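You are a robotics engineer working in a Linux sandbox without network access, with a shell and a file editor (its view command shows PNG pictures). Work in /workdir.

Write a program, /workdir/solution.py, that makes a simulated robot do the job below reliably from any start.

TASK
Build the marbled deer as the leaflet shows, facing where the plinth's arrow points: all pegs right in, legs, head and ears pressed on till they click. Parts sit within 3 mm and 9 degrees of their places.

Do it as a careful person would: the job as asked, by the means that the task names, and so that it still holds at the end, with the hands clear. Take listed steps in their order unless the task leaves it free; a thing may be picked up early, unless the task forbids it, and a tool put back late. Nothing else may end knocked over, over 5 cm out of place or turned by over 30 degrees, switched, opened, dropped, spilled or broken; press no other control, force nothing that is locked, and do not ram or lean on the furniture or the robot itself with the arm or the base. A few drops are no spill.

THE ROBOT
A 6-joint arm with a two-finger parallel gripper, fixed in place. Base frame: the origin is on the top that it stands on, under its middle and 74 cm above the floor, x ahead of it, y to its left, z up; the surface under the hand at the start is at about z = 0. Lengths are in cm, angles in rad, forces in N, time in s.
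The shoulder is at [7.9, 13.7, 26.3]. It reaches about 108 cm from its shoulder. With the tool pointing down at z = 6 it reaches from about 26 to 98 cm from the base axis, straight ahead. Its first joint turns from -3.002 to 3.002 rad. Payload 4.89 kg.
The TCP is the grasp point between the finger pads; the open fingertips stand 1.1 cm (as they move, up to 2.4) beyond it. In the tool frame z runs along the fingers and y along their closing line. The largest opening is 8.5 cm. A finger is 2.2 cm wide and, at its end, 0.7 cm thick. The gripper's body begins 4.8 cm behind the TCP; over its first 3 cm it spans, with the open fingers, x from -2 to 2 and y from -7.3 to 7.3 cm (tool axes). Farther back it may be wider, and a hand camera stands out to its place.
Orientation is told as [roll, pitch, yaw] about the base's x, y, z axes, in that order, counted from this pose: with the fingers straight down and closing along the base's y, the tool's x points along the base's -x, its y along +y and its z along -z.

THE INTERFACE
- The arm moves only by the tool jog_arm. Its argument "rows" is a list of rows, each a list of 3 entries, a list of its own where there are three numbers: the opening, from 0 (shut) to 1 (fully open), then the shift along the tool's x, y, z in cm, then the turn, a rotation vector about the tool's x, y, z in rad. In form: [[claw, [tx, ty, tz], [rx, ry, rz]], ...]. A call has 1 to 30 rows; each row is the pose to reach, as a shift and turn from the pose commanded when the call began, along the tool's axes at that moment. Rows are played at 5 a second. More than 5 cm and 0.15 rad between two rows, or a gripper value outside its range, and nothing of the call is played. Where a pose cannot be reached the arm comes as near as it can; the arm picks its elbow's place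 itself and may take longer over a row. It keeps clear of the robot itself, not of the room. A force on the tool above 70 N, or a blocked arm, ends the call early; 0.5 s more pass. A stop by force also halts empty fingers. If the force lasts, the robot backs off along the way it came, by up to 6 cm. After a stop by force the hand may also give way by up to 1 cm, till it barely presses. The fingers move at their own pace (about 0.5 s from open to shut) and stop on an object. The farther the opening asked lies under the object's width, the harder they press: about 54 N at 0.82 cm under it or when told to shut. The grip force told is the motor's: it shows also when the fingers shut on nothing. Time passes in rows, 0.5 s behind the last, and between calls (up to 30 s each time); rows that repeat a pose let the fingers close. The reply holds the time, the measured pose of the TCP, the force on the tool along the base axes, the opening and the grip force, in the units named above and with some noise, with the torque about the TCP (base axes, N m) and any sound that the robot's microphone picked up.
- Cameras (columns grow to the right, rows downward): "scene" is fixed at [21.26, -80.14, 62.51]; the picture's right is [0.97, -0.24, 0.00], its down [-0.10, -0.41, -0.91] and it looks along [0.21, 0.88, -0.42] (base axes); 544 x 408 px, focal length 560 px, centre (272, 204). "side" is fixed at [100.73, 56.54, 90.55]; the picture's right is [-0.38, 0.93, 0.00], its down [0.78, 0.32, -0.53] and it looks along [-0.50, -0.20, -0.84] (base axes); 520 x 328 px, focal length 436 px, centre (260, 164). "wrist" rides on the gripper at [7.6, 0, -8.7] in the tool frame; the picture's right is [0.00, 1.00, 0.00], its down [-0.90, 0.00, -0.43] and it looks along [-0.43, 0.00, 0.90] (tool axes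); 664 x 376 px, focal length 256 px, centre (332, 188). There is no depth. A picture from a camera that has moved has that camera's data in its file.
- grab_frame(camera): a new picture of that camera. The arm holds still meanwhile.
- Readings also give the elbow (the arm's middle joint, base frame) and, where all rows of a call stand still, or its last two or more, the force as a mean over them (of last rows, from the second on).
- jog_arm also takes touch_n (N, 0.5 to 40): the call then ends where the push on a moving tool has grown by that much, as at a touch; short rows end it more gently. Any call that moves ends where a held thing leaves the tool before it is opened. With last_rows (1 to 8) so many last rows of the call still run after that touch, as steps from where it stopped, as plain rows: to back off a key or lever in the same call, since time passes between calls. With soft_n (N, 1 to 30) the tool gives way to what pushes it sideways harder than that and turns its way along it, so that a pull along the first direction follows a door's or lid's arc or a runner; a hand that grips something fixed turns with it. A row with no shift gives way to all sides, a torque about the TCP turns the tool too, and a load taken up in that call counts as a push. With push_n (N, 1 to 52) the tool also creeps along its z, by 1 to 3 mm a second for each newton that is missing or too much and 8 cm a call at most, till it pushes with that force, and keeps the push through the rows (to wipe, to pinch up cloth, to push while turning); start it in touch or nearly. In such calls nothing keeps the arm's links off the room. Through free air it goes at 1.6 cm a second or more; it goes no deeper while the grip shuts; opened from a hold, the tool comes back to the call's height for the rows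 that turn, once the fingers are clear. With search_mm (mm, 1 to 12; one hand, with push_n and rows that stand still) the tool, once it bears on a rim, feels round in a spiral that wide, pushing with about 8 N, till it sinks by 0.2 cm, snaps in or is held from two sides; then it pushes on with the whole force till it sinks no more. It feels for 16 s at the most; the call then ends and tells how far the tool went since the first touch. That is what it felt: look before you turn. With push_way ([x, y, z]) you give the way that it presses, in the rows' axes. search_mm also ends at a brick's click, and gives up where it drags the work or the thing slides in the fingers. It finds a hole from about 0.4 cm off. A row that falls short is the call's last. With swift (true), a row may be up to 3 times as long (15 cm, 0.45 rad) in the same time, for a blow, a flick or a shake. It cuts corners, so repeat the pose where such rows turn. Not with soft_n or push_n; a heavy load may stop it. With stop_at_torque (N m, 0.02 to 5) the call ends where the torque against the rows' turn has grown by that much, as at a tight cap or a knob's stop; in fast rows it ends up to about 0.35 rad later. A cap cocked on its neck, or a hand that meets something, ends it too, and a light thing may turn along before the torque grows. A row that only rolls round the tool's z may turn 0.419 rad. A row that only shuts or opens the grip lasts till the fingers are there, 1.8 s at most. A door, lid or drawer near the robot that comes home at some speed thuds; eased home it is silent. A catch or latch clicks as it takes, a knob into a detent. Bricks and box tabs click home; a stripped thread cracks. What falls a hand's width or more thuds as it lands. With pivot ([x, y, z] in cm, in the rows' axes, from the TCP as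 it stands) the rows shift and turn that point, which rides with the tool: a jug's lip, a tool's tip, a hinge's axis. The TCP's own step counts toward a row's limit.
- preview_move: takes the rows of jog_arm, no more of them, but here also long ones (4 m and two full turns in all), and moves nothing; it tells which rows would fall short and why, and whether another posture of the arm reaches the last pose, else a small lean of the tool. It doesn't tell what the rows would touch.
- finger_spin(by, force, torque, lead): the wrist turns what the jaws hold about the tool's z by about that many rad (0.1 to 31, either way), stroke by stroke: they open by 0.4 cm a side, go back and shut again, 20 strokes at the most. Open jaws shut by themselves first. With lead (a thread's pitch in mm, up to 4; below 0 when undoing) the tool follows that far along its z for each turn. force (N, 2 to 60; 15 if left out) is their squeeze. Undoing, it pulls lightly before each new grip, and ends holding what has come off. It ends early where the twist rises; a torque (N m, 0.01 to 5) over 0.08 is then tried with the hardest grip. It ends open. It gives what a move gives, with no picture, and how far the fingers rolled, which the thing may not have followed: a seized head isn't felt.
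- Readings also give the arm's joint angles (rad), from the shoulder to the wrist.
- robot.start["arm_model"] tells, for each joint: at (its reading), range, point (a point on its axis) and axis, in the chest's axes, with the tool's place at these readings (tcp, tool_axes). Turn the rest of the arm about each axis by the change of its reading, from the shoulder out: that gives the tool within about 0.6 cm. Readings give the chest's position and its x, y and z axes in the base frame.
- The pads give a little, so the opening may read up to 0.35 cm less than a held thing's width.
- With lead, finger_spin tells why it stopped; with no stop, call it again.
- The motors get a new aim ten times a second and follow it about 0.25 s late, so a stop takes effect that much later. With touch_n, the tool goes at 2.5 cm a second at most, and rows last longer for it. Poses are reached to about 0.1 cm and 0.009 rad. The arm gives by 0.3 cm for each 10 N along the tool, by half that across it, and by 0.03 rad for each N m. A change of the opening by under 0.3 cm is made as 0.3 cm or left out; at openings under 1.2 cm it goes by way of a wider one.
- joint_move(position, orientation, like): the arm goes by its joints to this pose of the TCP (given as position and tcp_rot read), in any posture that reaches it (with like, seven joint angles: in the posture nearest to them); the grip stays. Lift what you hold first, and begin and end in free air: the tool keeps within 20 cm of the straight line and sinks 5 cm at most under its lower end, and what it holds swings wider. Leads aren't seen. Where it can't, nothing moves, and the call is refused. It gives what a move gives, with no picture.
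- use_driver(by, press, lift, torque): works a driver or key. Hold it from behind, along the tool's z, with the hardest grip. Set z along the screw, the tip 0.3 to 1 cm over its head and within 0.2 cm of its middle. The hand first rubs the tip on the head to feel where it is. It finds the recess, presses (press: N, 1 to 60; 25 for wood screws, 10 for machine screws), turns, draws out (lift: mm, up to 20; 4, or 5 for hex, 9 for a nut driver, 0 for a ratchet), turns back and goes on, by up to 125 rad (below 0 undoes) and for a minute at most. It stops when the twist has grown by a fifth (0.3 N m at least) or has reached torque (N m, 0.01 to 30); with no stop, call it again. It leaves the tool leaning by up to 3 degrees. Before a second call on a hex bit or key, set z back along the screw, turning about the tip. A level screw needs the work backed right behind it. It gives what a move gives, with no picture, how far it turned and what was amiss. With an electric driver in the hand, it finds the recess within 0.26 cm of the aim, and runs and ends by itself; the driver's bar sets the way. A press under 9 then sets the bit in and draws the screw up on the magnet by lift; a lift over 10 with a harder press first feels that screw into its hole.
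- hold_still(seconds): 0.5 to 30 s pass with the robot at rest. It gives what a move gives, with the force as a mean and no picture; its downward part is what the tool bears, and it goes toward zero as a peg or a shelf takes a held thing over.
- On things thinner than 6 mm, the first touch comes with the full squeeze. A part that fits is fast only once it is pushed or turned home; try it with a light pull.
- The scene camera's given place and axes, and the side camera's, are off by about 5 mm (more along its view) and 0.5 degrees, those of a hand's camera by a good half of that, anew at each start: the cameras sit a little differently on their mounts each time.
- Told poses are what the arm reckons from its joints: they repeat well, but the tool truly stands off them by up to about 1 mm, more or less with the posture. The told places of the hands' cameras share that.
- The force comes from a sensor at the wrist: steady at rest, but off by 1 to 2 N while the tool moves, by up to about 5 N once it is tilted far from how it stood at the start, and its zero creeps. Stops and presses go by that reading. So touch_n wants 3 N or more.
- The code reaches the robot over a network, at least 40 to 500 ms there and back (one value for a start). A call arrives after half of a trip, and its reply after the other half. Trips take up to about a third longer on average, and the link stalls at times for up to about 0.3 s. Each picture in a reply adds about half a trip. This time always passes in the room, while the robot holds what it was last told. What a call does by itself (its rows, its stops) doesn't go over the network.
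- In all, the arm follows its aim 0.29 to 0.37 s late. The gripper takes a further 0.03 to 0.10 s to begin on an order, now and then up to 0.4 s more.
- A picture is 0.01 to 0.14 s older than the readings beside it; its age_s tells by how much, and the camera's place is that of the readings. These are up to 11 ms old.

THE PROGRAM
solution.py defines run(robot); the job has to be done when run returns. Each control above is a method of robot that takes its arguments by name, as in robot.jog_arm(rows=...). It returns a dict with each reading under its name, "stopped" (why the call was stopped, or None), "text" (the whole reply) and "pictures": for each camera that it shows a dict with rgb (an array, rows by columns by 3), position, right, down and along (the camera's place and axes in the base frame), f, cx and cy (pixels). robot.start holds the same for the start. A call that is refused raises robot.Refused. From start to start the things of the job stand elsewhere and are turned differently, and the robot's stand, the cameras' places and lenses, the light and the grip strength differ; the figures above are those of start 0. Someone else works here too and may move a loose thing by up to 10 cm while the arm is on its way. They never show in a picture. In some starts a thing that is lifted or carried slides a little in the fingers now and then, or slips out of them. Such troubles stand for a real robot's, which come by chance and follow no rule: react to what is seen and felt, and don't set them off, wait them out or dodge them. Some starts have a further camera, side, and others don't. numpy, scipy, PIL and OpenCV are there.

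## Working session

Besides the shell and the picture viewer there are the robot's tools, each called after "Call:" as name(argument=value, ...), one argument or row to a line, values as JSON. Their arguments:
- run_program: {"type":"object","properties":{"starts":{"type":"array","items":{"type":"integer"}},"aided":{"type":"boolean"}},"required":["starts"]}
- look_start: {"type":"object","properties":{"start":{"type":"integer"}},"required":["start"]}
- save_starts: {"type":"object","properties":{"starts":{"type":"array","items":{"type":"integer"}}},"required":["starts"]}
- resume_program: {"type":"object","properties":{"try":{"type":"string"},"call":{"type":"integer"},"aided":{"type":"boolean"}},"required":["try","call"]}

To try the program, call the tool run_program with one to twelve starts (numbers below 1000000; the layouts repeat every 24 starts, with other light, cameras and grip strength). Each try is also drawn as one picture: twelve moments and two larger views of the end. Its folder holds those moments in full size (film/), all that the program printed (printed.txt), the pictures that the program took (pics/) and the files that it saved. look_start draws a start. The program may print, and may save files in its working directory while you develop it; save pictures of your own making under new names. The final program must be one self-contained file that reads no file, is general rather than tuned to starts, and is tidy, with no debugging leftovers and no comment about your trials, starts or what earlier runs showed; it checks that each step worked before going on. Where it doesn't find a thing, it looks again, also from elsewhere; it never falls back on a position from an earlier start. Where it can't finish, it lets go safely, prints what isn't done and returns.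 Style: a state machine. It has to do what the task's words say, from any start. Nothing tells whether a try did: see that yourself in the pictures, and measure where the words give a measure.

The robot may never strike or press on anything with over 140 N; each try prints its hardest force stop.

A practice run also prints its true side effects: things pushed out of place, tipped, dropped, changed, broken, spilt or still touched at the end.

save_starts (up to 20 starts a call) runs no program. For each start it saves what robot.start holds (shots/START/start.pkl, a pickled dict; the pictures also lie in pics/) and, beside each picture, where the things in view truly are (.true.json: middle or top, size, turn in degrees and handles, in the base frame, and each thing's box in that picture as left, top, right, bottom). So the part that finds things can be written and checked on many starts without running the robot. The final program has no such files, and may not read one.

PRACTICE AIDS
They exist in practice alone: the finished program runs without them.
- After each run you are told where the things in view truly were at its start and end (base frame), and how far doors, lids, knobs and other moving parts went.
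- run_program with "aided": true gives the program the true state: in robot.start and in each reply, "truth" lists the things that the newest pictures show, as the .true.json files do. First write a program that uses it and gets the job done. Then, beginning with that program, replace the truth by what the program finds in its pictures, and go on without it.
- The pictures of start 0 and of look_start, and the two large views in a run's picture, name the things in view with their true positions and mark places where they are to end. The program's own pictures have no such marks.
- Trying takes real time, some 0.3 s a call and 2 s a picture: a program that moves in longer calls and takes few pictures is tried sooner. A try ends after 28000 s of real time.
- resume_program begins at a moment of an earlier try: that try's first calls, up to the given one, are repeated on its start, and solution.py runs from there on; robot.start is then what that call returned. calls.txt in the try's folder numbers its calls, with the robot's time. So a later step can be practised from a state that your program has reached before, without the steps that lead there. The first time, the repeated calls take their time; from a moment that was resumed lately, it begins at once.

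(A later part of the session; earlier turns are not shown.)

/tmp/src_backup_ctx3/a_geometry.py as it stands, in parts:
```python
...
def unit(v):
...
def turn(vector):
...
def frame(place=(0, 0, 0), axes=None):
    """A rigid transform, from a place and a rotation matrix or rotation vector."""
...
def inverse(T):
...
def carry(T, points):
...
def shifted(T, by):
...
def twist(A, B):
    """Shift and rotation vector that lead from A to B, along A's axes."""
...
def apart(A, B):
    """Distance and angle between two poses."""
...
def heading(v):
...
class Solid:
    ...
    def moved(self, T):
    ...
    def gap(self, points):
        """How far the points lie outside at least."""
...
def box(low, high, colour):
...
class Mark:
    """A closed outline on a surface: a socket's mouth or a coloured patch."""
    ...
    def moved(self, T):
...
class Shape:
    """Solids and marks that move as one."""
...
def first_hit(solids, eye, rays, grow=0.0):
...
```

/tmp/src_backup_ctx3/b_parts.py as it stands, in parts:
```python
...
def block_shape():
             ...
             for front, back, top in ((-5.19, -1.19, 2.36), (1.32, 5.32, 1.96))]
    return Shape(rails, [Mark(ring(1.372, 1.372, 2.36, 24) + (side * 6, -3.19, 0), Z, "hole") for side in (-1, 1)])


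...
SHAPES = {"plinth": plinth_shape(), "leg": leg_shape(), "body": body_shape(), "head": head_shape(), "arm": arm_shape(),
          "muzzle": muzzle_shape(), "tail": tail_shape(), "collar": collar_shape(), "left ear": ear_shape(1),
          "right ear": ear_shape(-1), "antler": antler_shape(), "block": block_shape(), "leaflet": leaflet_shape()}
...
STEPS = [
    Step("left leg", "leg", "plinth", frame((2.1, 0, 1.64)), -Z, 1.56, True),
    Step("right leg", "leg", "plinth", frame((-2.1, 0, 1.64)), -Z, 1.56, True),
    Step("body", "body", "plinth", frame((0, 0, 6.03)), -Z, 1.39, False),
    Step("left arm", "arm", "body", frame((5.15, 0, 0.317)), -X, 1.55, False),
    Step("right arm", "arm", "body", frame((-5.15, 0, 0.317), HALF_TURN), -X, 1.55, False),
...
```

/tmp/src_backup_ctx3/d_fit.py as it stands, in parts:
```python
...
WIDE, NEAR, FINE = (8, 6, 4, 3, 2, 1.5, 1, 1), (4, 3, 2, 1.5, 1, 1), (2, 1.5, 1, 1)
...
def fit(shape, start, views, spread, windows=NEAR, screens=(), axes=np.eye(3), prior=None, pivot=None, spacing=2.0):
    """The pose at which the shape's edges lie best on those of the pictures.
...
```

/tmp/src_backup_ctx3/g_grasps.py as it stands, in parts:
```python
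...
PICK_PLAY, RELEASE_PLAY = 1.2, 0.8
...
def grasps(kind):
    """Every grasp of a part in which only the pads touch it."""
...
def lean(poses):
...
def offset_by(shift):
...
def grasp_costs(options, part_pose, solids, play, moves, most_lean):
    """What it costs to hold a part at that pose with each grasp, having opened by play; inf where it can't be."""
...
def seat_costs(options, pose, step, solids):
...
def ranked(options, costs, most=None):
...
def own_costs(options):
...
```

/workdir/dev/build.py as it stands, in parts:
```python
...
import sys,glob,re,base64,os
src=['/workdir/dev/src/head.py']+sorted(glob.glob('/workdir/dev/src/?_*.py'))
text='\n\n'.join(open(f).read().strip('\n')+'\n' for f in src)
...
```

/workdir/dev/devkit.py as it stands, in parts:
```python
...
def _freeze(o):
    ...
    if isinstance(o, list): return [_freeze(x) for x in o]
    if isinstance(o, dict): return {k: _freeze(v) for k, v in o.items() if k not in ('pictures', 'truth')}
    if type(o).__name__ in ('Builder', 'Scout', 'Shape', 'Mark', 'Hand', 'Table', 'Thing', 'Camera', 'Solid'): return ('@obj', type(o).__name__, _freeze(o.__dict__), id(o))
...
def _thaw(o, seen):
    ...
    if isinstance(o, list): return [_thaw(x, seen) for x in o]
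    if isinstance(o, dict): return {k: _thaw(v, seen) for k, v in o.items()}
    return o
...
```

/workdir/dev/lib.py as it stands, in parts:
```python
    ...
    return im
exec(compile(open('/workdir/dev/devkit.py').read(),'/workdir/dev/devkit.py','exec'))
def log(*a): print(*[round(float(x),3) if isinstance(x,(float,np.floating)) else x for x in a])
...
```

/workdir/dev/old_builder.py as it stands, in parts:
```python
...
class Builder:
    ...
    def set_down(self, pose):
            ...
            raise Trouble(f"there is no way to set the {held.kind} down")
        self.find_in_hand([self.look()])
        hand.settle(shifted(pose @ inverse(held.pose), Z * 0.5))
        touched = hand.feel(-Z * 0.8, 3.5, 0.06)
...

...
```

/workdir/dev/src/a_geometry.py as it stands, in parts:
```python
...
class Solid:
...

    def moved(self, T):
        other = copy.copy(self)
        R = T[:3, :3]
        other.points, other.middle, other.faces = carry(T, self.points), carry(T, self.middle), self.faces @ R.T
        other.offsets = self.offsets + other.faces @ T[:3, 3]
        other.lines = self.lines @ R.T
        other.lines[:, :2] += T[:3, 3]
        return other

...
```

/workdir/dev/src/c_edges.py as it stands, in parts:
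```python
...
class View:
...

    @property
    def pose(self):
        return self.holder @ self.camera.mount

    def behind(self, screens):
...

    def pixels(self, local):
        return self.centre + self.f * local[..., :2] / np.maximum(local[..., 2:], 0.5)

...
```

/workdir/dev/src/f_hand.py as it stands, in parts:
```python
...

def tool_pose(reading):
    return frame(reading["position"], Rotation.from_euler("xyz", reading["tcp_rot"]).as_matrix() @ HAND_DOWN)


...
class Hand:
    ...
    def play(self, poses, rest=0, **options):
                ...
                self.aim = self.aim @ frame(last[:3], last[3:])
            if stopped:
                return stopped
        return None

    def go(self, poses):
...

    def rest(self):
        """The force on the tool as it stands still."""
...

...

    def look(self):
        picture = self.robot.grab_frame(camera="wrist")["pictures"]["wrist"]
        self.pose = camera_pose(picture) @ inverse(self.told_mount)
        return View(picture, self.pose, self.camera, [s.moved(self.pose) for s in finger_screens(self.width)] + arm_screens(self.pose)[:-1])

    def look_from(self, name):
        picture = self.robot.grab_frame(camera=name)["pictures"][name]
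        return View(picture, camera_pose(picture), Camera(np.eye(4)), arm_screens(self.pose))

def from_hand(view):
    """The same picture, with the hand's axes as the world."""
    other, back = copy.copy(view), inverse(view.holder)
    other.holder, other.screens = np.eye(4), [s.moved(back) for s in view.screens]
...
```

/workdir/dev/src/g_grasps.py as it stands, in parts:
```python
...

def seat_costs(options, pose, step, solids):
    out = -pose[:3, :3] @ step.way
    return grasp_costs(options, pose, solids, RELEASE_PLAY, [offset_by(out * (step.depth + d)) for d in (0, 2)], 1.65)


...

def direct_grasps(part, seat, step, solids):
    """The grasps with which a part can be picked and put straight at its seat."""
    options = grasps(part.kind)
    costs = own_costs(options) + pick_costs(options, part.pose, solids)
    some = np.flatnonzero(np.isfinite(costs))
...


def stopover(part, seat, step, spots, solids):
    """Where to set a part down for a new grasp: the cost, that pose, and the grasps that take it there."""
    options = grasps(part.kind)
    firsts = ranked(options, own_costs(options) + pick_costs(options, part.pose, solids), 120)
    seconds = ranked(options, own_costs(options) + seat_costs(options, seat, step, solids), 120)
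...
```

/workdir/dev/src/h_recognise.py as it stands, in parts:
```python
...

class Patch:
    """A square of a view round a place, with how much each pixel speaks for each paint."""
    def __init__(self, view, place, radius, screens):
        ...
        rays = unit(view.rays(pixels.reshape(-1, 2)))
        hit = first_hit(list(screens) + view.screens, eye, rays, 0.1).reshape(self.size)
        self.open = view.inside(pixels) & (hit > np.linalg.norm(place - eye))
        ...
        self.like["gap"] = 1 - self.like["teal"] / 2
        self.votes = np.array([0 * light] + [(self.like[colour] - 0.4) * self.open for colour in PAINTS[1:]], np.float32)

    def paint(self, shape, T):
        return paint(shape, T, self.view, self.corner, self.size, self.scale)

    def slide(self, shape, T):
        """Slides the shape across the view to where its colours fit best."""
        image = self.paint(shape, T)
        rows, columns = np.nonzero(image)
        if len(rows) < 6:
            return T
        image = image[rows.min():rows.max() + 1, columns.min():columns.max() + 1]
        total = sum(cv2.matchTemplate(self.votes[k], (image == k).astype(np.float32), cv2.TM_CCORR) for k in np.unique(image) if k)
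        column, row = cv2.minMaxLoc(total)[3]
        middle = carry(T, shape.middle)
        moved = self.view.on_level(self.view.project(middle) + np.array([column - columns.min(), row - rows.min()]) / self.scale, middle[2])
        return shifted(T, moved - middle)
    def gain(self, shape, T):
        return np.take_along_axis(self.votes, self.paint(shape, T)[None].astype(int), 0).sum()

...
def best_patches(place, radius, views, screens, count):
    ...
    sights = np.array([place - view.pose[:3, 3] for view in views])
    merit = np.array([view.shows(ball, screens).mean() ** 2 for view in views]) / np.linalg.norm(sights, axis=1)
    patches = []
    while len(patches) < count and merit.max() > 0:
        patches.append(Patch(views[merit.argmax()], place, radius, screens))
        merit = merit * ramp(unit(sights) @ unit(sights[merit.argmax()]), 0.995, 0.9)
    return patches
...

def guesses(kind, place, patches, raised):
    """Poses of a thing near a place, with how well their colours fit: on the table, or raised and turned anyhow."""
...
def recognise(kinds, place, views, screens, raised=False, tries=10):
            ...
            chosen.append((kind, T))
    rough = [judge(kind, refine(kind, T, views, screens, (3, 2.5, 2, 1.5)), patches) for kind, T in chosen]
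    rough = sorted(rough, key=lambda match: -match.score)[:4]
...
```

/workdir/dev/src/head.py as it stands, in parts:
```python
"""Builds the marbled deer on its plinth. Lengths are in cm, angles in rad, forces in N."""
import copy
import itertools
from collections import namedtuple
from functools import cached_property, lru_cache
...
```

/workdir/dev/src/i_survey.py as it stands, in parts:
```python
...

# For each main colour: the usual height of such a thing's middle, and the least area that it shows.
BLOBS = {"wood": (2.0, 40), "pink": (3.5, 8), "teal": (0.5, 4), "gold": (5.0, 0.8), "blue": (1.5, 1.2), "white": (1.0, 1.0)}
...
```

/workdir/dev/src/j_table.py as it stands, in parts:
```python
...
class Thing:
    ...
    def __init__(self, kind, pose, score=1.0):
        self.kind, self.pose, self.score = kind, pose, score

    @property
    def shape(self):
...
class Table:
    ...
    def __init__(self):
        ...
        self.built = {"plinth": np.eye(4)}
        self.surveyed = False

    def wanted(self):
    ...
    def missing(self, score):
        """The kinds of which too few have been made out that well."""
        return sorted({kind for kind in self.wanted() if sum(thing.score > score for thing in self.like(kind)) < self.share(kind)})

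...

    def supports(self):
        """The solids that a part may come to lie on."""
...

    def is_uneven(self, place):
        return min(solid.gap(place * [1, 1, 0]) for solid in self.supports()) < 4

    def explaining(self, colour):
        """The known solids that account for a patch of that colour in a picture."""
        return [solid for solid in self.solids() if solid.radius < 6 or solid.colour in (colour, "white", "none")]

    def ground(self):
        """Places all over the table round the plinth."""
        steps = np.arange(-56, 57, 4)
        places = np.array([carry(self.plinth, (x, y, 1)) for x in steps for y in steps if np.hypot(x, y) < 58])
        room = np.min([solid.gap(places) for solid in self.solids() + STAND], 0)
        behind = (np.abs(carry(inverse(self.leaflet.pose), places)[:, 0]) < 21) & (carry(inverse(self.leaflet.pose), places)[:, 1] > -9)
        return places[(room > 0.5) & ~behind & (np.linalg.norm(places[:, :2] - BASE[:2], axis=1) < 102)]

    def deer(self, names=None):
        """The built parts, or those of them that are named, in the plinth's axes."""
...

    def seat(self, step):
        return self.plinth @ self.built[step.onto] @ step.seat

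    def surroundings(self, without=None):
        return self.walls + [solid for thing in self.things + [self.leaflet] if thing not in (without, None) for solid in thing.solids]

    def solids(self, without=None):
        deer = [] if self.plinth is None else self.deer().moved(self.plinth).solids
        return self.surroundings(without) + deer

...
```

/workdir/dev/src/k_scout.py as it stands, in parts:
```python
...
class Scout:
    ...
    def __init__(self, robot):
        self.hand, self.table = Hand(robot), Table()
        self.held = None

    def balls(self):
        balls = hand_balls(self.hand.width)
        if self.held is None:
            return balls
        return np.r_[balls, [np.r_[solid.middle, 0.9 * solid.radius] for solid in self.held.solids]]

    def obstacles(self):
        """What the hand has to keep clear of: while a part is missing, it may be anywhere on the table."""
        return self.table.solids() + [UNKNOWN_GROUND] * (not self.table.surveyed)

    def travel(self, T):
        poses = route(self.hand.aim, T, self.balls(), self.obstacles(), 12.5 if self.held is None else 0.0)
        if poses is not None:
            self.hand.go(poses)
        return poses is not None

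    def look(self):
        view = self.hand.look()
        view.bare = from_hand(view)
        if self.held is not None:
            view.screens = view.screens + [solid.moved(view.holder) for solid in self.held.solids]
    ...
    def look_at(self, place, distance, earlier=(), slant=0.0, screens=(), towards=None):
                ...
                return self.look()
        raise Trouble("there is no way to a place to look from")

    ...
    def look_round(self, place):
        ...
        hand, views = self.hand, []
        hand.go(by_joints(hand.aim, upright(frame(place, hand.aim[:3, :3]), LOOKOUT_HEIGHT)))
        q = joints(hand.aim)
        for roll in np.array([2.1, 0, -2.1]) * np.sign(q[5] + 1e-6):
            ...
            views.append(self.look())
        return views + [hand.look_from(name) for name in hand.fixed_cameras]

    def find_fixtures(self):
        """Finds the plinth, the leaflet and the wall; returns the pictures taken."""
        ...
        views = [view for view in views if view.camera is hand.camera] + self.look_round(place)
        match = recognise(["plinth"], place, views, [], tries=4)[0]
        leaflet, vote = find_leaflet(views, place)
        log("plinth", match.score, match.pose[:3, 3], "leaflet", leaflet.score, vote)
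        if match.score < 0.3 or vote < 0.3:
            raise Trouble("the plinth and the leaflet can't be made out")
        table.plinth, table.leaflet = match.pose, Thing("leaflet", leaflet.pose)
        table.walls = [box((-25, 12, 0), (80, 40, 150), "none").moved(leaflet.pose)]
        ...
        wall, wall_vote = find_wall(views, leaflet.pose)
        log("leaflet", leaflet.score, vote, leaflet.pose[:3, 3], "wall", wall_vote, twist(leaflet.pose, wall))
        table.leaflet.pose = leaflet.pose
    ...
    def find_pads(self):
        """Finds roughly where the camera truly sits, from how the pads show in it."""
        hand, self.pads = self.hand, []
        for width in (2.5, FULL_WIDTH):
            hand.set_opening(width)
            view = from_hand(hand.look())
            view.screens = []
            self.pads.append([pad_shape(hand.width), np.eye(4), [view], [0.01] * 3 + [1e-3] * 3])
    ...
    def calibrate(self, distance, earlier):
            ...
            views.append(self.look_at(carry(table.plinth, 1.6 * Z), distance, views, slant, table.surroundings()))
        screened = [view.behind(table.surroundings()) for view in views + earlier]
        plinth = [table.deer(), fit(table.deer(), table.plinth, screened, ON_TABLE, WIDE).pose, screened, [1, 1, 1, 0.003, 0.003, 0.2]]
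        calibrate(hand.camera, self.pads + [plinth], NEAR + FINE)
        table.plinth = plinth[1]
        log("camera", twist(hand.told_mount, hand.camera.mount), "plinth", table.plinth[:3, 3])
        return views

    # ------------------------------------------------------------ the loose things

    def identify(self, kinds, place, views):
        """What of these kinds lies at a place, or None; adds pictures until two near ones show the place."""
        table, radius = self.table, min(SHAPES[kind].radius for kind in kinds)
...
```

View /tmp/a.png

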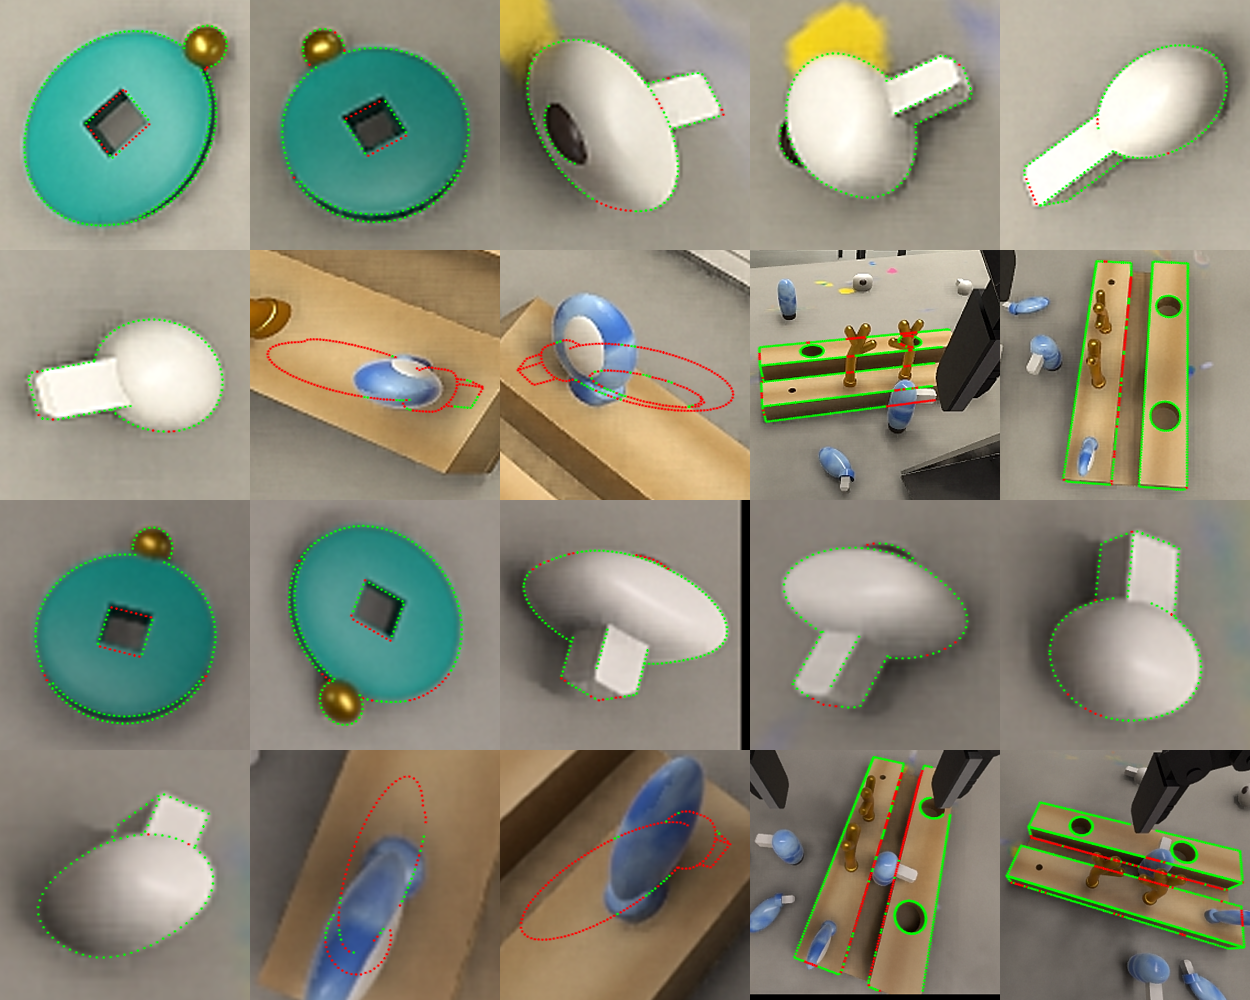

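```bash
cd /workdir; python3 - <<'E'
p='/workdir/dev/src/b_parts.py'; s=open(p).read()
s=s.replace("    return Shape(rails, [Mark(","    return Shape(rails + [box((-12, -1.5, 0), (12, 1.6, 0.4), \"wood\")], [Mark(")
open(p,'w').write(s)
p='/workdir/dev/src/i_survey.py'; s=open(p).read()
s=s[:s.index("# For each main colour")]+'''# For each main colour: the heights at which it is looked for, and half the least width of a thing of that colour.
SIGNS = {"wood": ((2.0,), 2.0), "pink": ((3.5, 5.5), 1.5), "teal": ((0.5, 2.2), 1.2), "gold": ((0.6, 2.5, 4.5, 6.3), 0.3),
         "blue": ((0.9, 2.2, 3.7), 0.5), "white": ((1.3, 3.0), 0.5)}


def colour_map(view, colour):
    like = likeness(view.rgb, colour)
    if colour == "white":
        light = np.clip(view.rgb.mean(-1) * 100, 0, 255).astype(np.uint8)
        like = like * ramp(light / (cv2.medianBlur(light, 91) + 1.0), 1.04, 1.16)
    return like.astype(np.float32)


def find_spots(views, colour, ground, screens):
    """Places over the ground at which several views show a colour that is not the screens', surest first."""
    heights, half = SIGNS[colour]
    points = ground[None] + np.array(heights)[:, None, None] * Z
    votes, weights = np.zeros((2,) + points.shape[:2])
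    for view in views:
        eye, pixels = view.pose[:3, 3], view.project(points)
        shown = view.inside(pixels) & ((points - eye) @ view.pose[:3, 2] > 1)
        column, row = np.round(pixels[shown]).astype(int).T
        like = cv2.GaussianBlur(colour_map(view, colour), (0, 0), 0.6 * half * view.f / max(eye[2], 20))
        weight = open_pixels(view, screens)[row, column] * np.minimum(40 / np.linalg.norm(points[shown] - eye, axis=1), 1.2) ** 2
        votes[shown] += weight * like[row, column]
        weights[shown] += weight
    points, votes, spots = points.reshape(-1, 3), (votes / (weights + 0.6)).ravel(), []
    while votes.max() > 0.3:
        spots.append((points[votes.argmax()], votes.max()))
        votes[np.linalg.norm((points - spots[-1][0])[:, :2], axis=1) < 2.5 + 2 * half] = 0
    return spots
'''
open(p,'w').write(s)

p='/workdir/dev/src/h_recognise.py'; s=open(p).read()
s=s.replace('''class Patch:''','''def grain(image, faint):
    """The strength and direction of a picture's edges, as two layers that match where edges run alike."""
    image = cv2.GaussianBlur(image, (0, 0), 0.7).reshape(image.shape[:2] + (-1,))
    dy, dx = np.gradient(image, axis=(0, 1))
    layers = np.dstack([(dx * dx - dy * dy).sum(-1), (2 * dx * dy).sum(-1)])
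    return layers / ((dx * dx + dy * dy).sum(-1, keepdims=True) + faint ** 2)


class Patch:''')
s=s.replace('''np.float32)

    def paint(self, shape, T):''','''np.float32)
        self.grain = cv2.GaussianBlur(grain((rgb @ CONTRAST / ground).astype(np.float32), 0.025) * self.open[..., None], (0, 0), 0.8)

    def paint(self, shape, T):''')
s=s.replace('''        image = image[rows.min():rows.max() + 1, columns.min():columns.max() + 1]
        total = sum(cv2.matchTemplate(self.votes[k], (image == k).astype(np.float32), cv2.TM_CCORR) for k in np.unique(image) if k)
        column, row = cv2.minMaxLoc(total)[3]
''','''        top, left = max(rows.min() - 2, 0), max(columns.min() - 2, 0)
        image = image[top:rows.max() + 3, left:columns.max() + 3]
        total = sum(cv2.matchTemplate(self.votes[k], (image == k).astype(np.float32), cv2.TM_CCORR) for k in np.unique(image) if k)
        column, row = cv2.minMaxLoc(total + cv2.matchTemplate(self.grain, painted_grain(image), cv2.TM_CCORR))[3]
''').replace("np.array([column - columns.min(), row - rows.min()])","np.array([column - left, row - top])")
s=s.replace("        return np.take_along_axis(self.votes, self.paint(shape, T)[None].astype(int), 0).sum()","""        image = self.paint(shape, T)
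        lines = painted_grain(image)
        return np.take_along_axis(self.votes, image[None].astype(int), 0).sum() + (self.grain * lines).sum() - 0.25 * (lines ** 2).sum()""")
s=s.replace('''class Patch:''','''def painted_grain(image):
    return grain(np.dstack([image > 0, image > PAINTS.index("white")]).astype(np.float32), 0.2)


class Patch:''')
s=s.replace("        hit = first_hit(list(screens) + view.screens, eye, rays, 0.1).reshape(self.size)","        hit = first_hit([s for s in screens if not is_support(s)] + view.screens, eye, rays, 0.1).reshape(self.size)")
s=s.replace('''def grain(image''','''def is_support(solid):
    """Whether it is the plinth's disc or a part of the block, on which a part may come to lie."""
    return solid.colour in ("wood", "black") and 6 < solid.radius < 13


def grain(image''')
s=s.replace("(3, 2.5, 2, 1.5)), patches)","(4, 3, 2, 1.5)), patches)")
s=s.replace("    merit = np.array([view.shows(ball, screens)","    merit = np.array([view.shows(ball, [s for s in screens if not is_support(s)])")
open(p,'w').write(s)

p='/workdir/dev/src/j_table.py'; s=open(p).read()
i,j=s.index("    def supports(self)"),s.index("    def deer(")
s=s[:i]+'''    def is_uneven(self, place):
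        return min(solid.gap(place * [1, 1, 0]) for solid in self.solids() if is_support(solid)) < 4

    def explaining(self, colour):
        """The known solids that account for a patch of that colour in a picture."""
        return [solid for solid in self.solids() if not is_support(solid) or solid.colour == colour]

    def ground(self, step):
        """Places all over the table round the plinth, within the arm's reach."""
        steps = np.arange(-56, 57, step)
        places = self.plinth[:3, 3] * [1, 1, 0] + np.stack(np.meshgrid(steps, steps, [0]), -1).reshape(-1, 3)
        x, y, _ = carry(inverse(self.leaflet.pose), places).T
        return places[(np.min([solid.gap(places + Z) for solid in self.walls + STAND], 0) > 1) & ((np.abs(x) > 21) | (y < -9.5))
                      & (np.linalg.norm(places - self.plinth[:3, 3], axis=1) < 56) & (np.linalg.norm(places[:, :2] - BASE[:2], axis=1) < 102)]

'''+s[j:]
open(p,'w').write(s)
E
cat > dev/t.py <<'E'
exec(open('/workdir/dev/lib.py').read())
for run in ('017_start38','017_start45'):
    V,b,tr=survey_data(run,43); tb=b.table; tb.things=[]; T=[t for t in truth_things(tr) if t.kind not in('plinth','leaflet')]
    G=tb.ground(0.6); print(run,len(V),len(G))
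    for colour in SIGNS:
        t0=time.time(); sp=find_spots(V,colour,G,tb.explaining(colour)); out=[]
        for p,v in sp[:12]:
            t=min(T,key=lambda t:np.linalg.norm((t.place-p)[:2])); d=np.linalg.norm((t.place-p)[:2])
            out.append(f"{v:.2f}"+(f":{t.kind[-4:]}{d:.0f}" if d<3 or t.kind=='block' and d<12 else ''))
        print(' ',colour,len(sp),' '.join(out),round(time.time()-t0,1))
        for t in T:
            if MAIN_COLOUR[t.kind]==colour:
                ks=sorted({k for k in tb.wanted() if MAIN_COLOUR[k]==colour}); p=min(sp,key=lambda s:np.linalg.norm((t.place-s[0])[:2]))[0]; t0=time.time()
                if colour=='wood': p=sp[0][0]
                m=recognise(ks,p,V,tb.solids())
                if tb.is_uneven(p) and m[0].score<.9: m=sorted(m+recognise(ks,p,V,tb.solids(),True),key=lambda m:-m.score)
                th=Thing(m[0].kind,m[0].pose); tb.things.append(th)
                print('     ',t.kind,'->',[(x.kind[:7],round(float(x.score),2)) for x in m[:2]],m[0].pose[2].round(2),'d',np.linalg.norm((th.place-t.place)[:2]).round(1),'yaw',round(np.degrees(twist(t.pose,th.pose)[5])) if t.pose[2,2]>.9 else '',round(time.time()-t0,1))
E
python3 dev/t.py 2>&1 | cut -c1-170 | head -50
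```

```text
017_start38 12 20603
  wood 8 0.86 0.84:lock3 0.75:lock5 0.73 0.62 0.54 0.50:tler2 0.39: ear2 0.3
      block -> [('block', 0.16), ('block', 0.15)] [-0.01 -0.    1.   -0.05] d 6.3 yaw 2 0.9
  pink 6 0.89:head3 0.76 0.73:body3 0.59 0.32 0.31 0.3
      body -> [('body', 0.74), ('body', 0.74)] [0.   0.   1.   0.13] d 0.1 yaw -4 1.3
      head -> [('head', 0.9), ('head', 0.56)] [ 0.    0.    1.   -0.09] d 0.0 yaw 0 1.6
  teal 2 0.74:llar0 0.38 0.3
      collar -> [('collar', 0.8), ('collar', 0.77)] [-0.   -0.01 -1.    0.94] d 0.3 yaw -1 0.6
  gold 6 0.82:tler0 0.74:tler1 0.53 0.39 0.39:lock8 0.30 0.4
      antler -> [('antler', 0.63), ('antler', 0.57)] [ 0.01 -0.02  1.    2.34] d 0.2 yaw 1 3.9
      antler -> [('antler', 0.68), ('antler', 0.53)] [-0.03  0.01  1.    2.22] d 0.1 yaw 0 4.0
  blue 16 0.91:leg1 0.90:leg1 0.89 0.80: ear0 0.80:arm2 0.78: ear1 0.75:leg2 0.67:arm1 0.64 0.54 0.49:leg3 0.46 0.4
      arm -> [('arm', 0.84), ('arm', 0.84)] [ 0.03 -0.02  1.    0.55] d 0.0 yaw 0 12.5
      arm -> [('arm', 0.79), ('arm', 0.65)] [ 0.   -0.    1.    0.11] d 0.3 yaw 2 1.7
      leg -> [('leg', 0.8), ('leg', 0.54)] [ 1.    0.01 -0.07  1.84] d 0.2 yaw  2.0
      leg -> [('leg', 0.86), ('leg', 0.8)] [ 0.   -0.    1.    0.02] d 0.2 yaw 0 2.0
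      left ear -> [('right e', 0.73), ('left ea', 0.6)] [0.06 0.03 1.   1.99] d 0.0 yaw -3 13.5
      left ear -> [('left ea', 0.74), ('right e', 0.71)] [-0.06  1.   -0.02  1.09] d 0.1 yaw  1.7
  white 18 0.85:tail1 0.79:zzle0 0.40 0.39:tler3 0.39 0.37 0.35 0.35 0.34 0.34 0.34 0.34 0.5
      muzzle -> [('muzzle', 0.54), ('muzzle', 0.51)] [ 0.13 -0.22 -0.97  2.66] d 0.1 yaw 20 1.4
      tail -> [('tail', 0.79), ('tail', 0.54)] [-0.   -0.    1.   -0.06] d 0.1 yaw 0 1.5
017_start45 12 17161
  wood 6 0.83 0.78:lock3 0.73:tler3 0.72 0.57:tler1 0.40: ear1 0.3
      block -> [('block', 0.17), ('block', 0.16)] [-0.   -0.    1.   -0.12] d 9.4 yaw 0 0.8
  pink 7 0.91:body2 0.75 0.66:head3 0.45 0.39 0.38 0.31 0.3
      body -> [('body', 0.88), ('body', 0.73)] [ 0.    0.01  1.   -0.08] d 0.1 yaw 0 1.5
      head -> [('head', 0.87), ('head', 0.83)] [-0.02 -0.07 -1.    6.97] d 0.4 yaw 2 1.3
  teal 2 0.79:llar1 0.42 0.3
      collar -> [('collar', 0.77), ('collar', 0.77)] [-0.    0.   -1.    0.71] d 0.1 yaw 0 0.7
  gold 5 0.79:tler1 0.76:tler1 0.35 0.34:tler3 0.32 0.3
      antler -> [('antler', 0.68), ('antler', 0.54)] [0.02 0.01 1.   2.37] d 0.0 yaw -1 4.0
      antler -> [('antler', 0.66), ('antler', 0.6)] [-0.01  0.    1.    2.04] d 0.2 yaw -2 4.1
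  blue 16 0.93: ear1 0.92:leg2 0.91:leg2 0.89:arm1 0.87:arm1 0.82: ear1 0.81 0.79:leg1 0.73 0.60 0.53 0.44 0.4
      arm -> [('arm', 0.73), ('arm', 0.72)] [-0.    0.    1.    0.07] d 0.3 yaw 1 13.7
      arm -> [('arm', 0.86), ('left ea', 0.85)] [ 0.   -0.    1.   -0.04] d 0.1 yaw 0 2.0
      leg -> [('leg', 0.86), ('leg', 0.61)] [ 1.   -0.01 -0.07  1.88] d 0.1 yaw  2.0
      leg -> [('leg', 0.85), ('leg', 0.74)] [ 1.    0.01 -0.08  1.94] d 0.2 yaw  1.8
      left ear -> [('right e', 0.76), ('left ea', 0.59)] [ 0.06 -0.02  1.    1.92] d 0.1 yaw 1 14.2
      left ear -> [('left ea', 0.86), ('right e', 0.64)] [-0.2   0.98  0.06  0.62] d 0.0 yaw  2.2
  white 19 0.85:zzle2 0.79:tail1 0.76 0.54 0.46 0.43 0.41 0.41 0.40 0.40 0.34 0.33 0.5
      muzzle -> [('muzzle', 0.7), ('muzzle', 0.59)] [-0.    0.    1.   -0.05] d 0.2 yaw 0 1.4
      tail -> [('tail', 0.69), ('tail', 0.67)] [-0.    0.    1.   -0.02] d 0.2 yaw -5 1.1
```

```bash
cd /workdir; python3 - <<'E'
p='/workdir/dev/src/i_survey.py'; s=open(p).read()
s=s.replace('''# For each main colour: the heights at which it is looked for, and half the least width of a thing of that colour.
SIGNS = {"wood": ((2.0,), 2.0), "pink": ((3.5, 5.5), 1.5), "teal": ((0.5, 2.2), 1.2), "gold": ((0.6, 2.5, 4.5, 6.3), 0.3),
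         "blue": ((0.9, 2.2, 3.7), 0.5), "white": ((1.3, 3.0), 0.5)}''','''# For each main colour: the heights at which it is looked for, the least half width of such a thing, and how far it spreads.
SIGNS = {"wood": ((2.0,), 2.0, 14), "pink": ((3.5, 5.5), 1.5, 5), "teal": ((0.5, 2.2), 1.2, 4), "gold": ((0.6, 2.5, 4.5, 6.3), 0.3, 2.2),
         "blue": ((0.9, 2.2, 3.7), 0.5, 3), "white": ((1.3, 3.0), 0.5, 2.5)}''')
s=s.replace("    heights, half = SIGNS[colour]","    heights, half, extent = SIGNS[colour]")
s=s[:s.index("    while votes.max() > 0.3:")]+'''    while votes.max() > 0.3:
        peak = place = points[votes.argmax()]
        strong = (votes > 0.6 * votes.max()) & (np.linalg.norm((points - peak)[:, :2], axis=1) < 2 * extent)
        for _ in range(4):
            near = strong & (np.linalg.norm((points - place)[:, :2], axis=1) < extent)
            place = np.average(points[near], 0, votes[near] ** 3)
        spots.append((place, votes.max()))
        votes[np.minimum(*[np.linalg.norm((points - centre)[:, :2], axis=1) for centre in (peak, place)]) < extent] = 0
    return spots
'''
open(p,'w').write(s)

p='/workdir/dev/src/h_recognise.py'; s=open(p).read()
i=s.index("def guesses(")
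s=s[:i]+'''def tumbled(kind):
    """Poses of a thing that is raised off the table and turned anyhow."""
    return [on_table(kind, levelled(down), 1.0) for down in spread_directions(40)]


def raised(kind):
    return [on_table(kind, np.eye(3), 1.0)] + [shifted(rest, Z * 1.6) for rest in resting_poses(kind)[:3]]


def guesses(kind, place, patches, rests):
    """Poses of a thing near a place, with how well they fit the patches."""
    shape = SHAPES[kind]
    for rest, angle in itertools.product(rests(kind), np.radians(np.arange(0, 360, 20 if rests is tumbled else 15))):
        T = patches[0].slide(shape, frame(place * [1, 1, 0], Z * angle) @ rest)
        if rests is not resting_poses:
            middles = [carry(other, shape.middle) for other in (T, patches[1].slide(shape, T))]
            T = shifted(T, crossing([patch.view.pose[:3, 3] for patch in patches[:2]], middles) - middles[0])
        if T[2, 3] + (shape.points @ T[2, :3]).min() > -0.5:
            yield sum(patch.gain(shape, T) for patch in patches) * (1.1 if T[2, 2] > 0.99 else 1), kind, T


def merit(match):
    """A match's score, with a little more for standing upright, as things mostly do."""
    return match.score + 0.05 * (match.pose[2, 2] > 0.99)


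def differ(one, other):
    return one.kind != other.kind or apart(one.pose, other.pose)[1] > 0.5


def recognise(kinds, place, views, screens, rests=resting_poses, tries=10, most_views=3, hints=()):
    """The things and poses that best explain what the views show at a place, best first."""
    patches = best_patches(place, max(SHAPES[kind].radius for kind in kinds) + 2.0, views, screens, most_views)
    if len(patches) < 2:
        return []
    views, chosen = [patch.view for patch in patches], [(hint.kind, hint.pose) for hint in hints]
    for gain, kind, T in sorted((g for kind in kinds for g in guesses(kind, place, patches, rests)), key=lambda guess: -guess[0]):
        alike = [other for name, other in chosen[len(hints):] if name == kind]
        if len(alike) < tries and len(chosen) < 2 * tries and all(apart(T, other)[1] > 0.45 for other in alike):
            chosen.append((kind, T))
    rough = []
    for match in sorted((judge(kind, refine(kind, T, views, screens, (4, 3, 2, 1.5)), patches) for kind, T in chosen), key=merit, reverse=True):
        if len(rough) < 4 and sum(not differ(match, other) for other in rough) < 2:
            rough.append(match)
    return sorted((judge(m.kind, refine(m.kind, m.pose, views, screens, (3,) + FINE), patches) for m in rough), key=merit, reverse=True)
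'''
s=s.replace("    merit = np.array([view.shows(ball","    worth = np.array([view.shows(ball").replace("and merit.max() > 0:","and worth.max() > 0:").replace("views[merit.argmax()]","views[worth.argmax()]").replace("merit = merit * ramp(unit(sights) @ unit(sights[merit.argmax()]), 0.995, 0.9)","worth = worth * ramp(unit(sights) @ unit(sights[worth.argmax()]), 0.995, 0.9)")
open(p,'w').write(s)

p='/workdir/dev/src/f_hand.py'; s=open(p).read()
s=s.replace('''            if stopped:
                return stopped
        return None
''','''            if stopped and "left the tool" in stopped:
                raise Trouble("the part slipped out of the fingers")
            if stopped:
                return stopped
        return None
''')
s=s.replace('''    @property
    def force(self):
        return np.array(self.reading["force"])
''','''    @property
    def holds(self):
        return self.width > self.opening + 0.3
''')
s=s.replace('''    def rest(self):''','''    def push(self, way, force, rows, **options):
        """Presses along a way with that force."""
        self.play([self.aim], rest=rows, push_n=force, push_way=(way @ self.aim[:3, :3]).tolist(), **options)

    def rest(self):''')
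open(p,'w').write(s)

p='/workdir/dev/src/j_table.py'; s=open(p).read()
s=s.replace('''    def seat(self, step):
        return self.plinth @ self.built[step.onto] @ step.seat
''','''    def seat(self, step):
        return self.plinth @ self.built[step.onto] @ step.seat

    def deer_solids(self, without=None):
        return self.deer([name for name in self.built if name != without]).moved(self.plinth).solids
''')
s=s.replace('''        deer = [] if self.plinth is None else self.deer().moved(self.plinth).solids
        return self.surroundings(without) + deer''','''        return self.surroundings(without) + ([] if self.plinth is None else self.deer_solids())''')
s=s.replace("        self.surveyed = False\n","")
open(p,'w').write(s)

p='/workdir/dev/src/k_scout.py'; s=open(p).read()
s=s.replace("        self.held = None\n\n    def balls","        self.held, self.wary, self.pads = None, True, []\n\n    def balls")
s=s.replace('''What the hand has to keep clear of: while a part is missing, it may be anywhere on the table."""
        return self.table.solids() + [UNKNOWN_GROUND] * (not self.table.surveyed)''','''What the hand has to keep clear of: while it is wary, a part may be anywhere on the table."""
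        return self.table.solids() + [UNKNOWN_GROUND] * self.wary''')
s=s.replace('''    def look(self):
        view = self.hand.look()
        view.bare = from_hand(view)
        if self.held is not None:
            view.screens = view.screens + [solid.moved(view.holder) for solid in self.held.solids]
        return view
''','''    def rise(self, height):
        """Lifts the hand to at least that height and points it down."""
        here = self.hand.aim
        if here[2, 3] > height - 0.5 and lean(here) < 0.8:
            return
        inward = unit((BASE - here[:3, 3]) * [1, 1, 0]) * np.sign(polar(here[:3, 3])[0] - 55)
        poses = [shifted(upright(here, max(height, here[2, 3]) + up), inward * by) for by in (0, 6, 12, 22) for up in (0, 8, 16)]
        if not any(self.travel(pose) for pose in itertools.compress(poses, clearance(poses, self.balls(), self.obstacles()) > 1.5)):
            self.hand.move(here @ frame(-Z * 2))
            raise Trouble("there is no way up")

    def look(self):
        view = self.hand.look()
        view.bare = from_hand(view)
        return view if self.held is None else view.behind(solid.moved(view.holder) for solid in self.held.solids)
''')
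s=s.replace("        hand.go(by_joints(hand.aim, upright(frame(place, hand.aim[:3, :3]), LOOKOUT_HEIGHT)))\n","""        above = upright(frame(place, hand.aim[:3, :3]), LOOKOUT_HEIGHT)
        if np.isnan(joints(above)).any():
            raise Trouble("the plinth seems out of reach")
        hand.go(by_joints(hand.aim, above))
""")
s=s.replace("        hand, self.pads = self.hand, []\n","        hand, self.pads = self.hand, []\n")
s=s.replace("        match = recognise([\"plinth\"], place, views, [], tries=4)[0]\n","        matches = recognise([\"plinth\"], place, views, [], tries=6)\n")
s=s.replace('''        log("plinth", match.score, match.pose[:3, 3], "leaflet", leaflet.score, vote)
        if match.score < 0.3 or vote < 0.3:''','''        log("plinth", matches[0].score, matches[0].pose[:3, 3], "leaflet", leaflet.score, vote)
        if not matches or vote < 0.3:''').replace("table.plinth, table.leaflet = match.pose,","table.plinth, table.leaflet = matches[0].pose,")
s=s.replace("        log(\"leaflet\", leaflet.score, vote, leaflet.pose[:3, 3], \"wall\", wall_vote, twist(leaflet.pose, wall))","        log(\"leaflet\", leaflet.score, vote, \"wall\", wall_vote, twist(leaflet.pose, wall)[[1, 5]])")
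s=s.replace("        return views\n\n    def find_pads","        return [view for view in views if view.camera is hand.camera]\n\n    def find_pads")
s=s.replace('''        screened = [view.behind(table.surroundings()) for view in views + earlier]
        plinth = [table.deer(), fit(table.deer(), table.plinth, screened, ON_TABLE, WIDE).pose, screened, [1, 1, 1, 0.003, 0.003, 0.2]]
        calibrate(hand.camera, self.pads + [plinth], NEAR + FINE)
        table.plinth = plinth[1]
        log("camera", twist(hand.told_mount, hand.camera.mount), "plinth", table.plinth[:3, 3])
        return views''','''        screened = [view.behind(table.surroundings()) for view in views + earlier]
        start = recognise(["plinth"], table.plinth[:3, 3], views, table.surroundings(), tries=6, most_views=4)[0].pose
        plinth = [table.deer(), fit(table.deer(), start, screened, ON_TABLE, WIDE).pose, screened, [1, 1, 1, 0.003, 0.003, 0.2]]
        calibrate(hand.camera, self.pads + [plinth], NEAR + FINE)
        result = fit(table.deer(), plinth[1], screened, ON_TABLE, FINE)
        log("camera", twist(hand.told_mount, hand.camera.mount), "plinth", result.score, result.pose[:3, 3])
        snap("calib", [(v, table.deer(), result.pose) for v in screened[:4]])
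        if result.score < DOUBTFUL:
            raise Trouble("the plinth can't be made out")
        table.plinth = result.pose
        return views''')
s=s[:s.index("    def identify(")]+'''    def make_out(self, kinds, place, views, screens, **options):
        """The best matches at a place; next to the block or the plinth a part may be raised and turned anyhow."""
        matches = recognise(kinds, place, views, screens, **options)
        for rests, enough in ((raised, 0.9), (tumbled, 0.8)):
            best = max([match.score for match in matches], default=0)
            if kinds != ["block"] and best < enough and (self.table.is_uneven(place) or rests is tumbled and 0.35 < best < 0.65):
                matches += recognise(kinds, place, views, screens, rests, **options)
        return sorted(matches, key=merit, reverse=True)

    def identify(self, colour, place, views):
        """Notes the thing of that colour at a place, if there is one; adds pictures until two near ones show it."""
        table = self.table
        kinds = sorted({kind for kind in table.wanted() if MAIN_COLOUR[kind] == colour})
        screens, radius = table.solids(), min(SHAPES[kind].radius for kind in kinds)
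        for _ in range(2):
            near = [view for view in views if np.linalg.norm(view.pose[:3, 3] - place) < 28 + 2 * radius]
            near = [patch.view for patch in best_patches(place, radius, near, screens, 2)] if near else []
            if len(near) < 2 or unit(place - near[0].pose[:3, 3]) @ unit(place - near[1].pose[:3, 3]) > 0.93:
                views.append(self.look_at(place, 20 + radius, near[:1], screens=screens))
        matches = self.make_out(kinds, place, views, screens)
        log("spot", colour, place.round(), [(m.kind, round(float(m.score), 2), round(float(m.pose[2, 2]), 1)) for m in matches[:2]])
        if matches and matches[0].score > DOUBTFUL - 0.1:
            table.add(Thing(*matches[0]))

    def sort_out(self, views, tried, least_vote):
        """Goes through the spots of colour that nothing known explains, while things of that colour are missing or in doubt."""
        table, ground = self.table, self.table.ground(0.6)
        for colour in SIGNS:
            while any(MAIN_COLOUR[kind] == colour for kind in table.missing(SURE)):
                needed = least_vote if any(MAIN_COLOUR[kind] == colour for kind in table.missing(DOUBTFUL)) else 0.65
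                places = [place for place, vote in find_spots(views, colour, ground, table.explaining(colour)) if vote > needed
                          and all(other != colour or np.linalg.norm((place - where)[:2]) > 2 for other, where in tried)]
                if not places:
                    break
                tried.append((colour, places[0]))
                with contextlib.suppress(NoWay):
                    self.identify(colour, places[0], views)

    def search(self, views, focus, least_vote):
        """Finds the missing things: in these views, and then in new ones, farther and farther from the focus."""
        table, tried = self.table, []
        places = table.ground(4) + Z
        places = places[np.argsort(np.linalg.norm(places - focus, axis=1))]
        while True:
            self.sort_out(views, tried, least_vote)
            screens = table.solids()
            seen = sum(view.shows(places, screens) * (np.linalg.norm(places - view.pose[:3, 3], axis=1) < 60) for view in views)
            places = places[np.zeros(len(places)) + seen < 2]
            if not len(places) or not table.missing(0):
                return
            log("search", places[0].round(), table.missing(0))
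            with contextlib.suppress(NoWay):
                for _ in range(2):
                    views.append(self.look_at(places[0], 32, views[-1:], slant=-0.4, screens=screens))
            places = places[np.linalg.norm(places - places[0], axis=1) > 14]

    def look_again(self, focus, least_vote):
        """Looks round a place anew, forgets the things that have gone from where they were, and finds the missing ones."""
        table, views = self.table, []
        self.rise(13)
        self.wary = True
        for _ in range(3):
            views.append(self.look_at(focus * [1, 1, 0], 33, views, slant=-0.2, screens=table.deer_solids()))
        for thing in list(table.things):
            screens = table.solids(thing)
            patches = best_patches(thing.place, thing.shape.radius + 2, views, screens, 2)
            if len(patches) == 2 and np.linalg.norm((thing.place - focus)[:2]) < 25:
                result = refine(thing.kind, thing.pose, [patch.view for patch in patches], screens, FINE)
                if judge(thing.kind, result, patches).score < 0.45:
                    log("gone", thing.kind)
                    table.things.remove(thing)
        self.search(views, focus, least_vote)
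        self.wary = False

    def inspect(self, part):
        """Looks closely at a loose part until it is clear what it is and how it lies; returns the pictures."""
        table, place = self.table, part.place
        screens, distance = table.solids(part), 12.5 + 0.9 * part.shape.radius
        kinds = sorted({kind for kind in table.wanted() if MAIN_COLOUR[kind] == MAIN_COLOUR[part.kind]} | {part.kind})
        views = [self.look_at(place, distance, screens=screens)]
        if part.score > DOUBTFUL and refine(part.kind, part.pose, views, screens, WIDE).score < 0.3:
            table.things.remove(part)
            raise Trouble(f"the {part.kind} is no longer where it was")
        hints, front = [part], heading(part.pose[:3, 1] if abs(part.pose[2, 1]) < 0.7 else part.pose[:3, 0])
        for side in (None, front, front + np.pi, front + np.pi / 2):
            towards = None if side is None else turn(Z * side) @ unit([1, 0, -0.7])
            views.append(self.look_at(place, distance, views, 0.3 if side is None else 0.6, screens, towards))
            matches = self.make_out(kinds, place, views, screens, most_views=len(views), hints=hints)
            best = matches[0] if matches else Match(part.kind, part.pose, 0.0)
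            rivals = [match for match in matches if differ(match, best)][:1]
            log("inspect", best.kind, best.score, best.pose[2].round(2), [(m.kind, round(float(m.score), 2), round(float(m.pose[2, 2]), 1)) for m in rivals])
            if best.score < 0.3 or best.score > SURE and all((merit(best) - merit(rival)) * len(views) > 0.16 for rival in rivals):
                break
            hints = [best] + rivals
        snap("inspect", [(v, SHAPES[best.kind], best.pose, screens) for v in views])
        table.things.remove(part)
        if best.score < DOUBTFUL:
            raise Trouble(f"the {part.kind} can't be made out where it was")
        part.kind, part.pose, part.score = best.kind, best.pose, 1 + best.score
        table.add(part)
        return views
'''
s=s.replace('raise Trouble("there is no way to a place to look from")','raise NoWay("there is no way to a place to look from")').replace('raise Trouble("there is no way up")','raise NoWay("there is no way up")')
open(p,'w').write(s)
p='/workdir/dev/src/f_hand.py'; s=open(p).read()
s=s.replace('''def tool_pose(''','''class NoWay(Trouble):
    """The hand can't get to a pose; it has not moved."""


def tool_pose(''')
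open(p,'w').write(s)
p='/workdir/dev/src/head.py'; s=open(p).read()
s=s.replace("import copy\n","import contextlib\nimport copy\n"); open(p,'w').write(s)
p='/workdir/dev/src/g_grasps.py'; s=open(p).read()
s=s.replace('''def direct_grasps(part, seat, step, solids):
    """The grasps with which a part can be picked and put straight at its seat."""
    options = grasps(part.kind)
''','''def direct_grasps(part, options, seat, step, solids):
    """The grasps with which a part can be picked and put straight at its seat."""
''').replace('''def stopover(part, seat, step, spots, solids):
    """Where to set a part down for a new grasp: the cost, that pose, and the grasps that take it there."""
    options = grasps(part.kind)
''','''def stopover(part, options, seat, step, spots, solids):
    """Where to set a part down for a new grasp: the cost, that pose, and the grasps that take it there."""
''')
open(p,'w').write(s)
E
cat > dev/src/l_builder.py <<'E'
# ---------------------------------------------------------------- the builder

IN_HAND = np.array([0.1, 0.03, 0.1, 0.04, 0.1, 0.08])
SLID_IN_HAND = np.array([0.4, 0.05, 0.4, 0.12, 0.3, 0.15])
ARM_ERROR = np.array([0.08, 0.08, 0.06, 0.003, 0.003, 0.004])
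PLAY_IN_FIT = np.array([0.06, 0.06, 0.05, 0.015, 0.015, 0.03])
LOOSE_IN_FIT = np.array([0.3, 0.3, 0.3, 0.1, 0.1, 0.1])
ARM_GIVE = 0.015
MOST_TROUBLES, MOST_GRIPS = 12, 12


class Builder(Scout):
    """The state machine: each state does one thing, checks it, and returns the next state."""

    def __init__(self, robot):
        super().__init__(robot)
        self.ready = False
        self.step = self.part = self.grasp = self.seat = self.stop = self.focus = None
        self.options, self.views, self.failed, self.unsure = [], [], [], set()
        self.troubles, self.grips, self.presses, self.aims, self.reviews = Counter(), Counter(), Counter(), 0, 0

    def run(self, state):
        while state is not None:
            try:
                state = state()
            except Exception as trouble:
                name = self.step.name if self.step else "survey"
                print(f"{name}: {trouble}")
                log("TROUBLE", state.__name__, trouble if isinstance(trouble, Trouble) else _tb.format_exc()[-600:])
                self.troubles[name] += 1
                state = None if state == self.finish else self.recover if self.troubles[name] < MOST_TROUBLES else self.finish
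        left = [step.name for step in STEPS if step.name not in self.table.built or step.name in self.unsure]
        print("Not done: " + ", ".join(left) if left else "The deer is built.")

    # ------------------------------------------------------------ states

    def survey(self):
        table = self.table
        views = self.find_fixtures()
        around = self.calibrate(21, [])
        self.focus = table.plinth[:3, 3]
        self.search(views + around, self.focus, 0.45)
        if table.missing(0):
            self.look_again(self.focus, 0.3)
        self.wary = False
        self.calibrate(16, around)
        self.ready = True
        return self.choose

    def choose(self):
        """Takes up the next step of the leaflet, and the part that is to go in."""
        table = self.table
        step = next((step for step in STEPS if step.name not in table.built), None)
        if step is None:
            return self.review
        keep(self, step.name)
        if step is not self.step:
            self.step, self.failed = step, []
            log("=====", step.name, round(_time.time() - _STATE['t0']))
        if self.grips[step.name] >= MOST_GRIPS:
            return self.finish
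        parts = [part for part in table.like(step.kind) if part.kind == step.kind or part.score < 1 or self.troubles[step.name] % 3 == 2]
        if not parts:
            raise Trouble(f"the {step.kind} is not in sight")
        parts.sort(key=lambda part: (part.kind != step.kind, part.snags, np.linalg.norm(part.place - table.plinth[:3, 3])))
        self.part = parts[0]
        return self.examine

    def examine(self):
        self.focus = self.part.place
        self.views = self.inspect(self.part)
        return self.plan if self.part.kind == self.step.kind else self.choose

    def plan(self):
        """Finds a grasp that takes the part straight to its seat, or else to a place to take it anew."""
        part, step, table = self.part, self.step, self.table
        seat, solids = table.seat(step), table.solids(part)
        options = [g._replace(cost=g.cost + 2 * sum(np.trace(g.hand[:3, :3].T @ other.hand[:3, :3]) > 2.85 for other in self.failed)) for g in grasps(part.kind)]
        self.options, self.stop = direct_grasps(part, options, seat, step, solids), None
        direct = self.options[0].cost if self.options else np.inf
        if direct > 5 + part.stopovers:
            cost, pose, firsts = stopover(part, options, seat, step, table.free_spots(part), solids)
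            log("stopover", direct, cost, pose is not None and pose[2].round(2))
            if cost + 1 + 2 * part.stopovers < direct:
                self.options, self.stop = firsts, pose
        if not self.options:
            part.snags += 1
            raise Trouble(f"the {part.kind} can't be grasped as it lies")
        return self.pick

    def pick(self):
        hand = self.hand
        self.part.snags += 1
        self.grip(self.part, self.options, self.table.solids(self.part))
        self.table.things.remove(self.part)
        hand.move(shifted(hand.aim, Z * 3), 0.5)
        self.find_in_hand([self.look()])
        self.aims = 0
        return self.aim if self.stop is None else self.set_down

    def set_down(self):
        hand, part = self.hand, self.part
        self.carry_to(shifted(self.stop @ inverse(self.held.pose), Z * 2.5))
        self.find_in_hand([self.look()])
        hand.settle(shifted(self.stop @ inverse(self.held.pose), Z * 0.5))
        hand.feel(-Z * 0.7, 3.5, 0.06)
        part.pose, part.score, part.snags, part.stopovers = hand.pose @ self.held.pose, 0.0, 0, part.stopovers + 1
        self.table.things.append(part)
        self.let_go()
        self.failed = []
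        return self.examine

    def aim(self):
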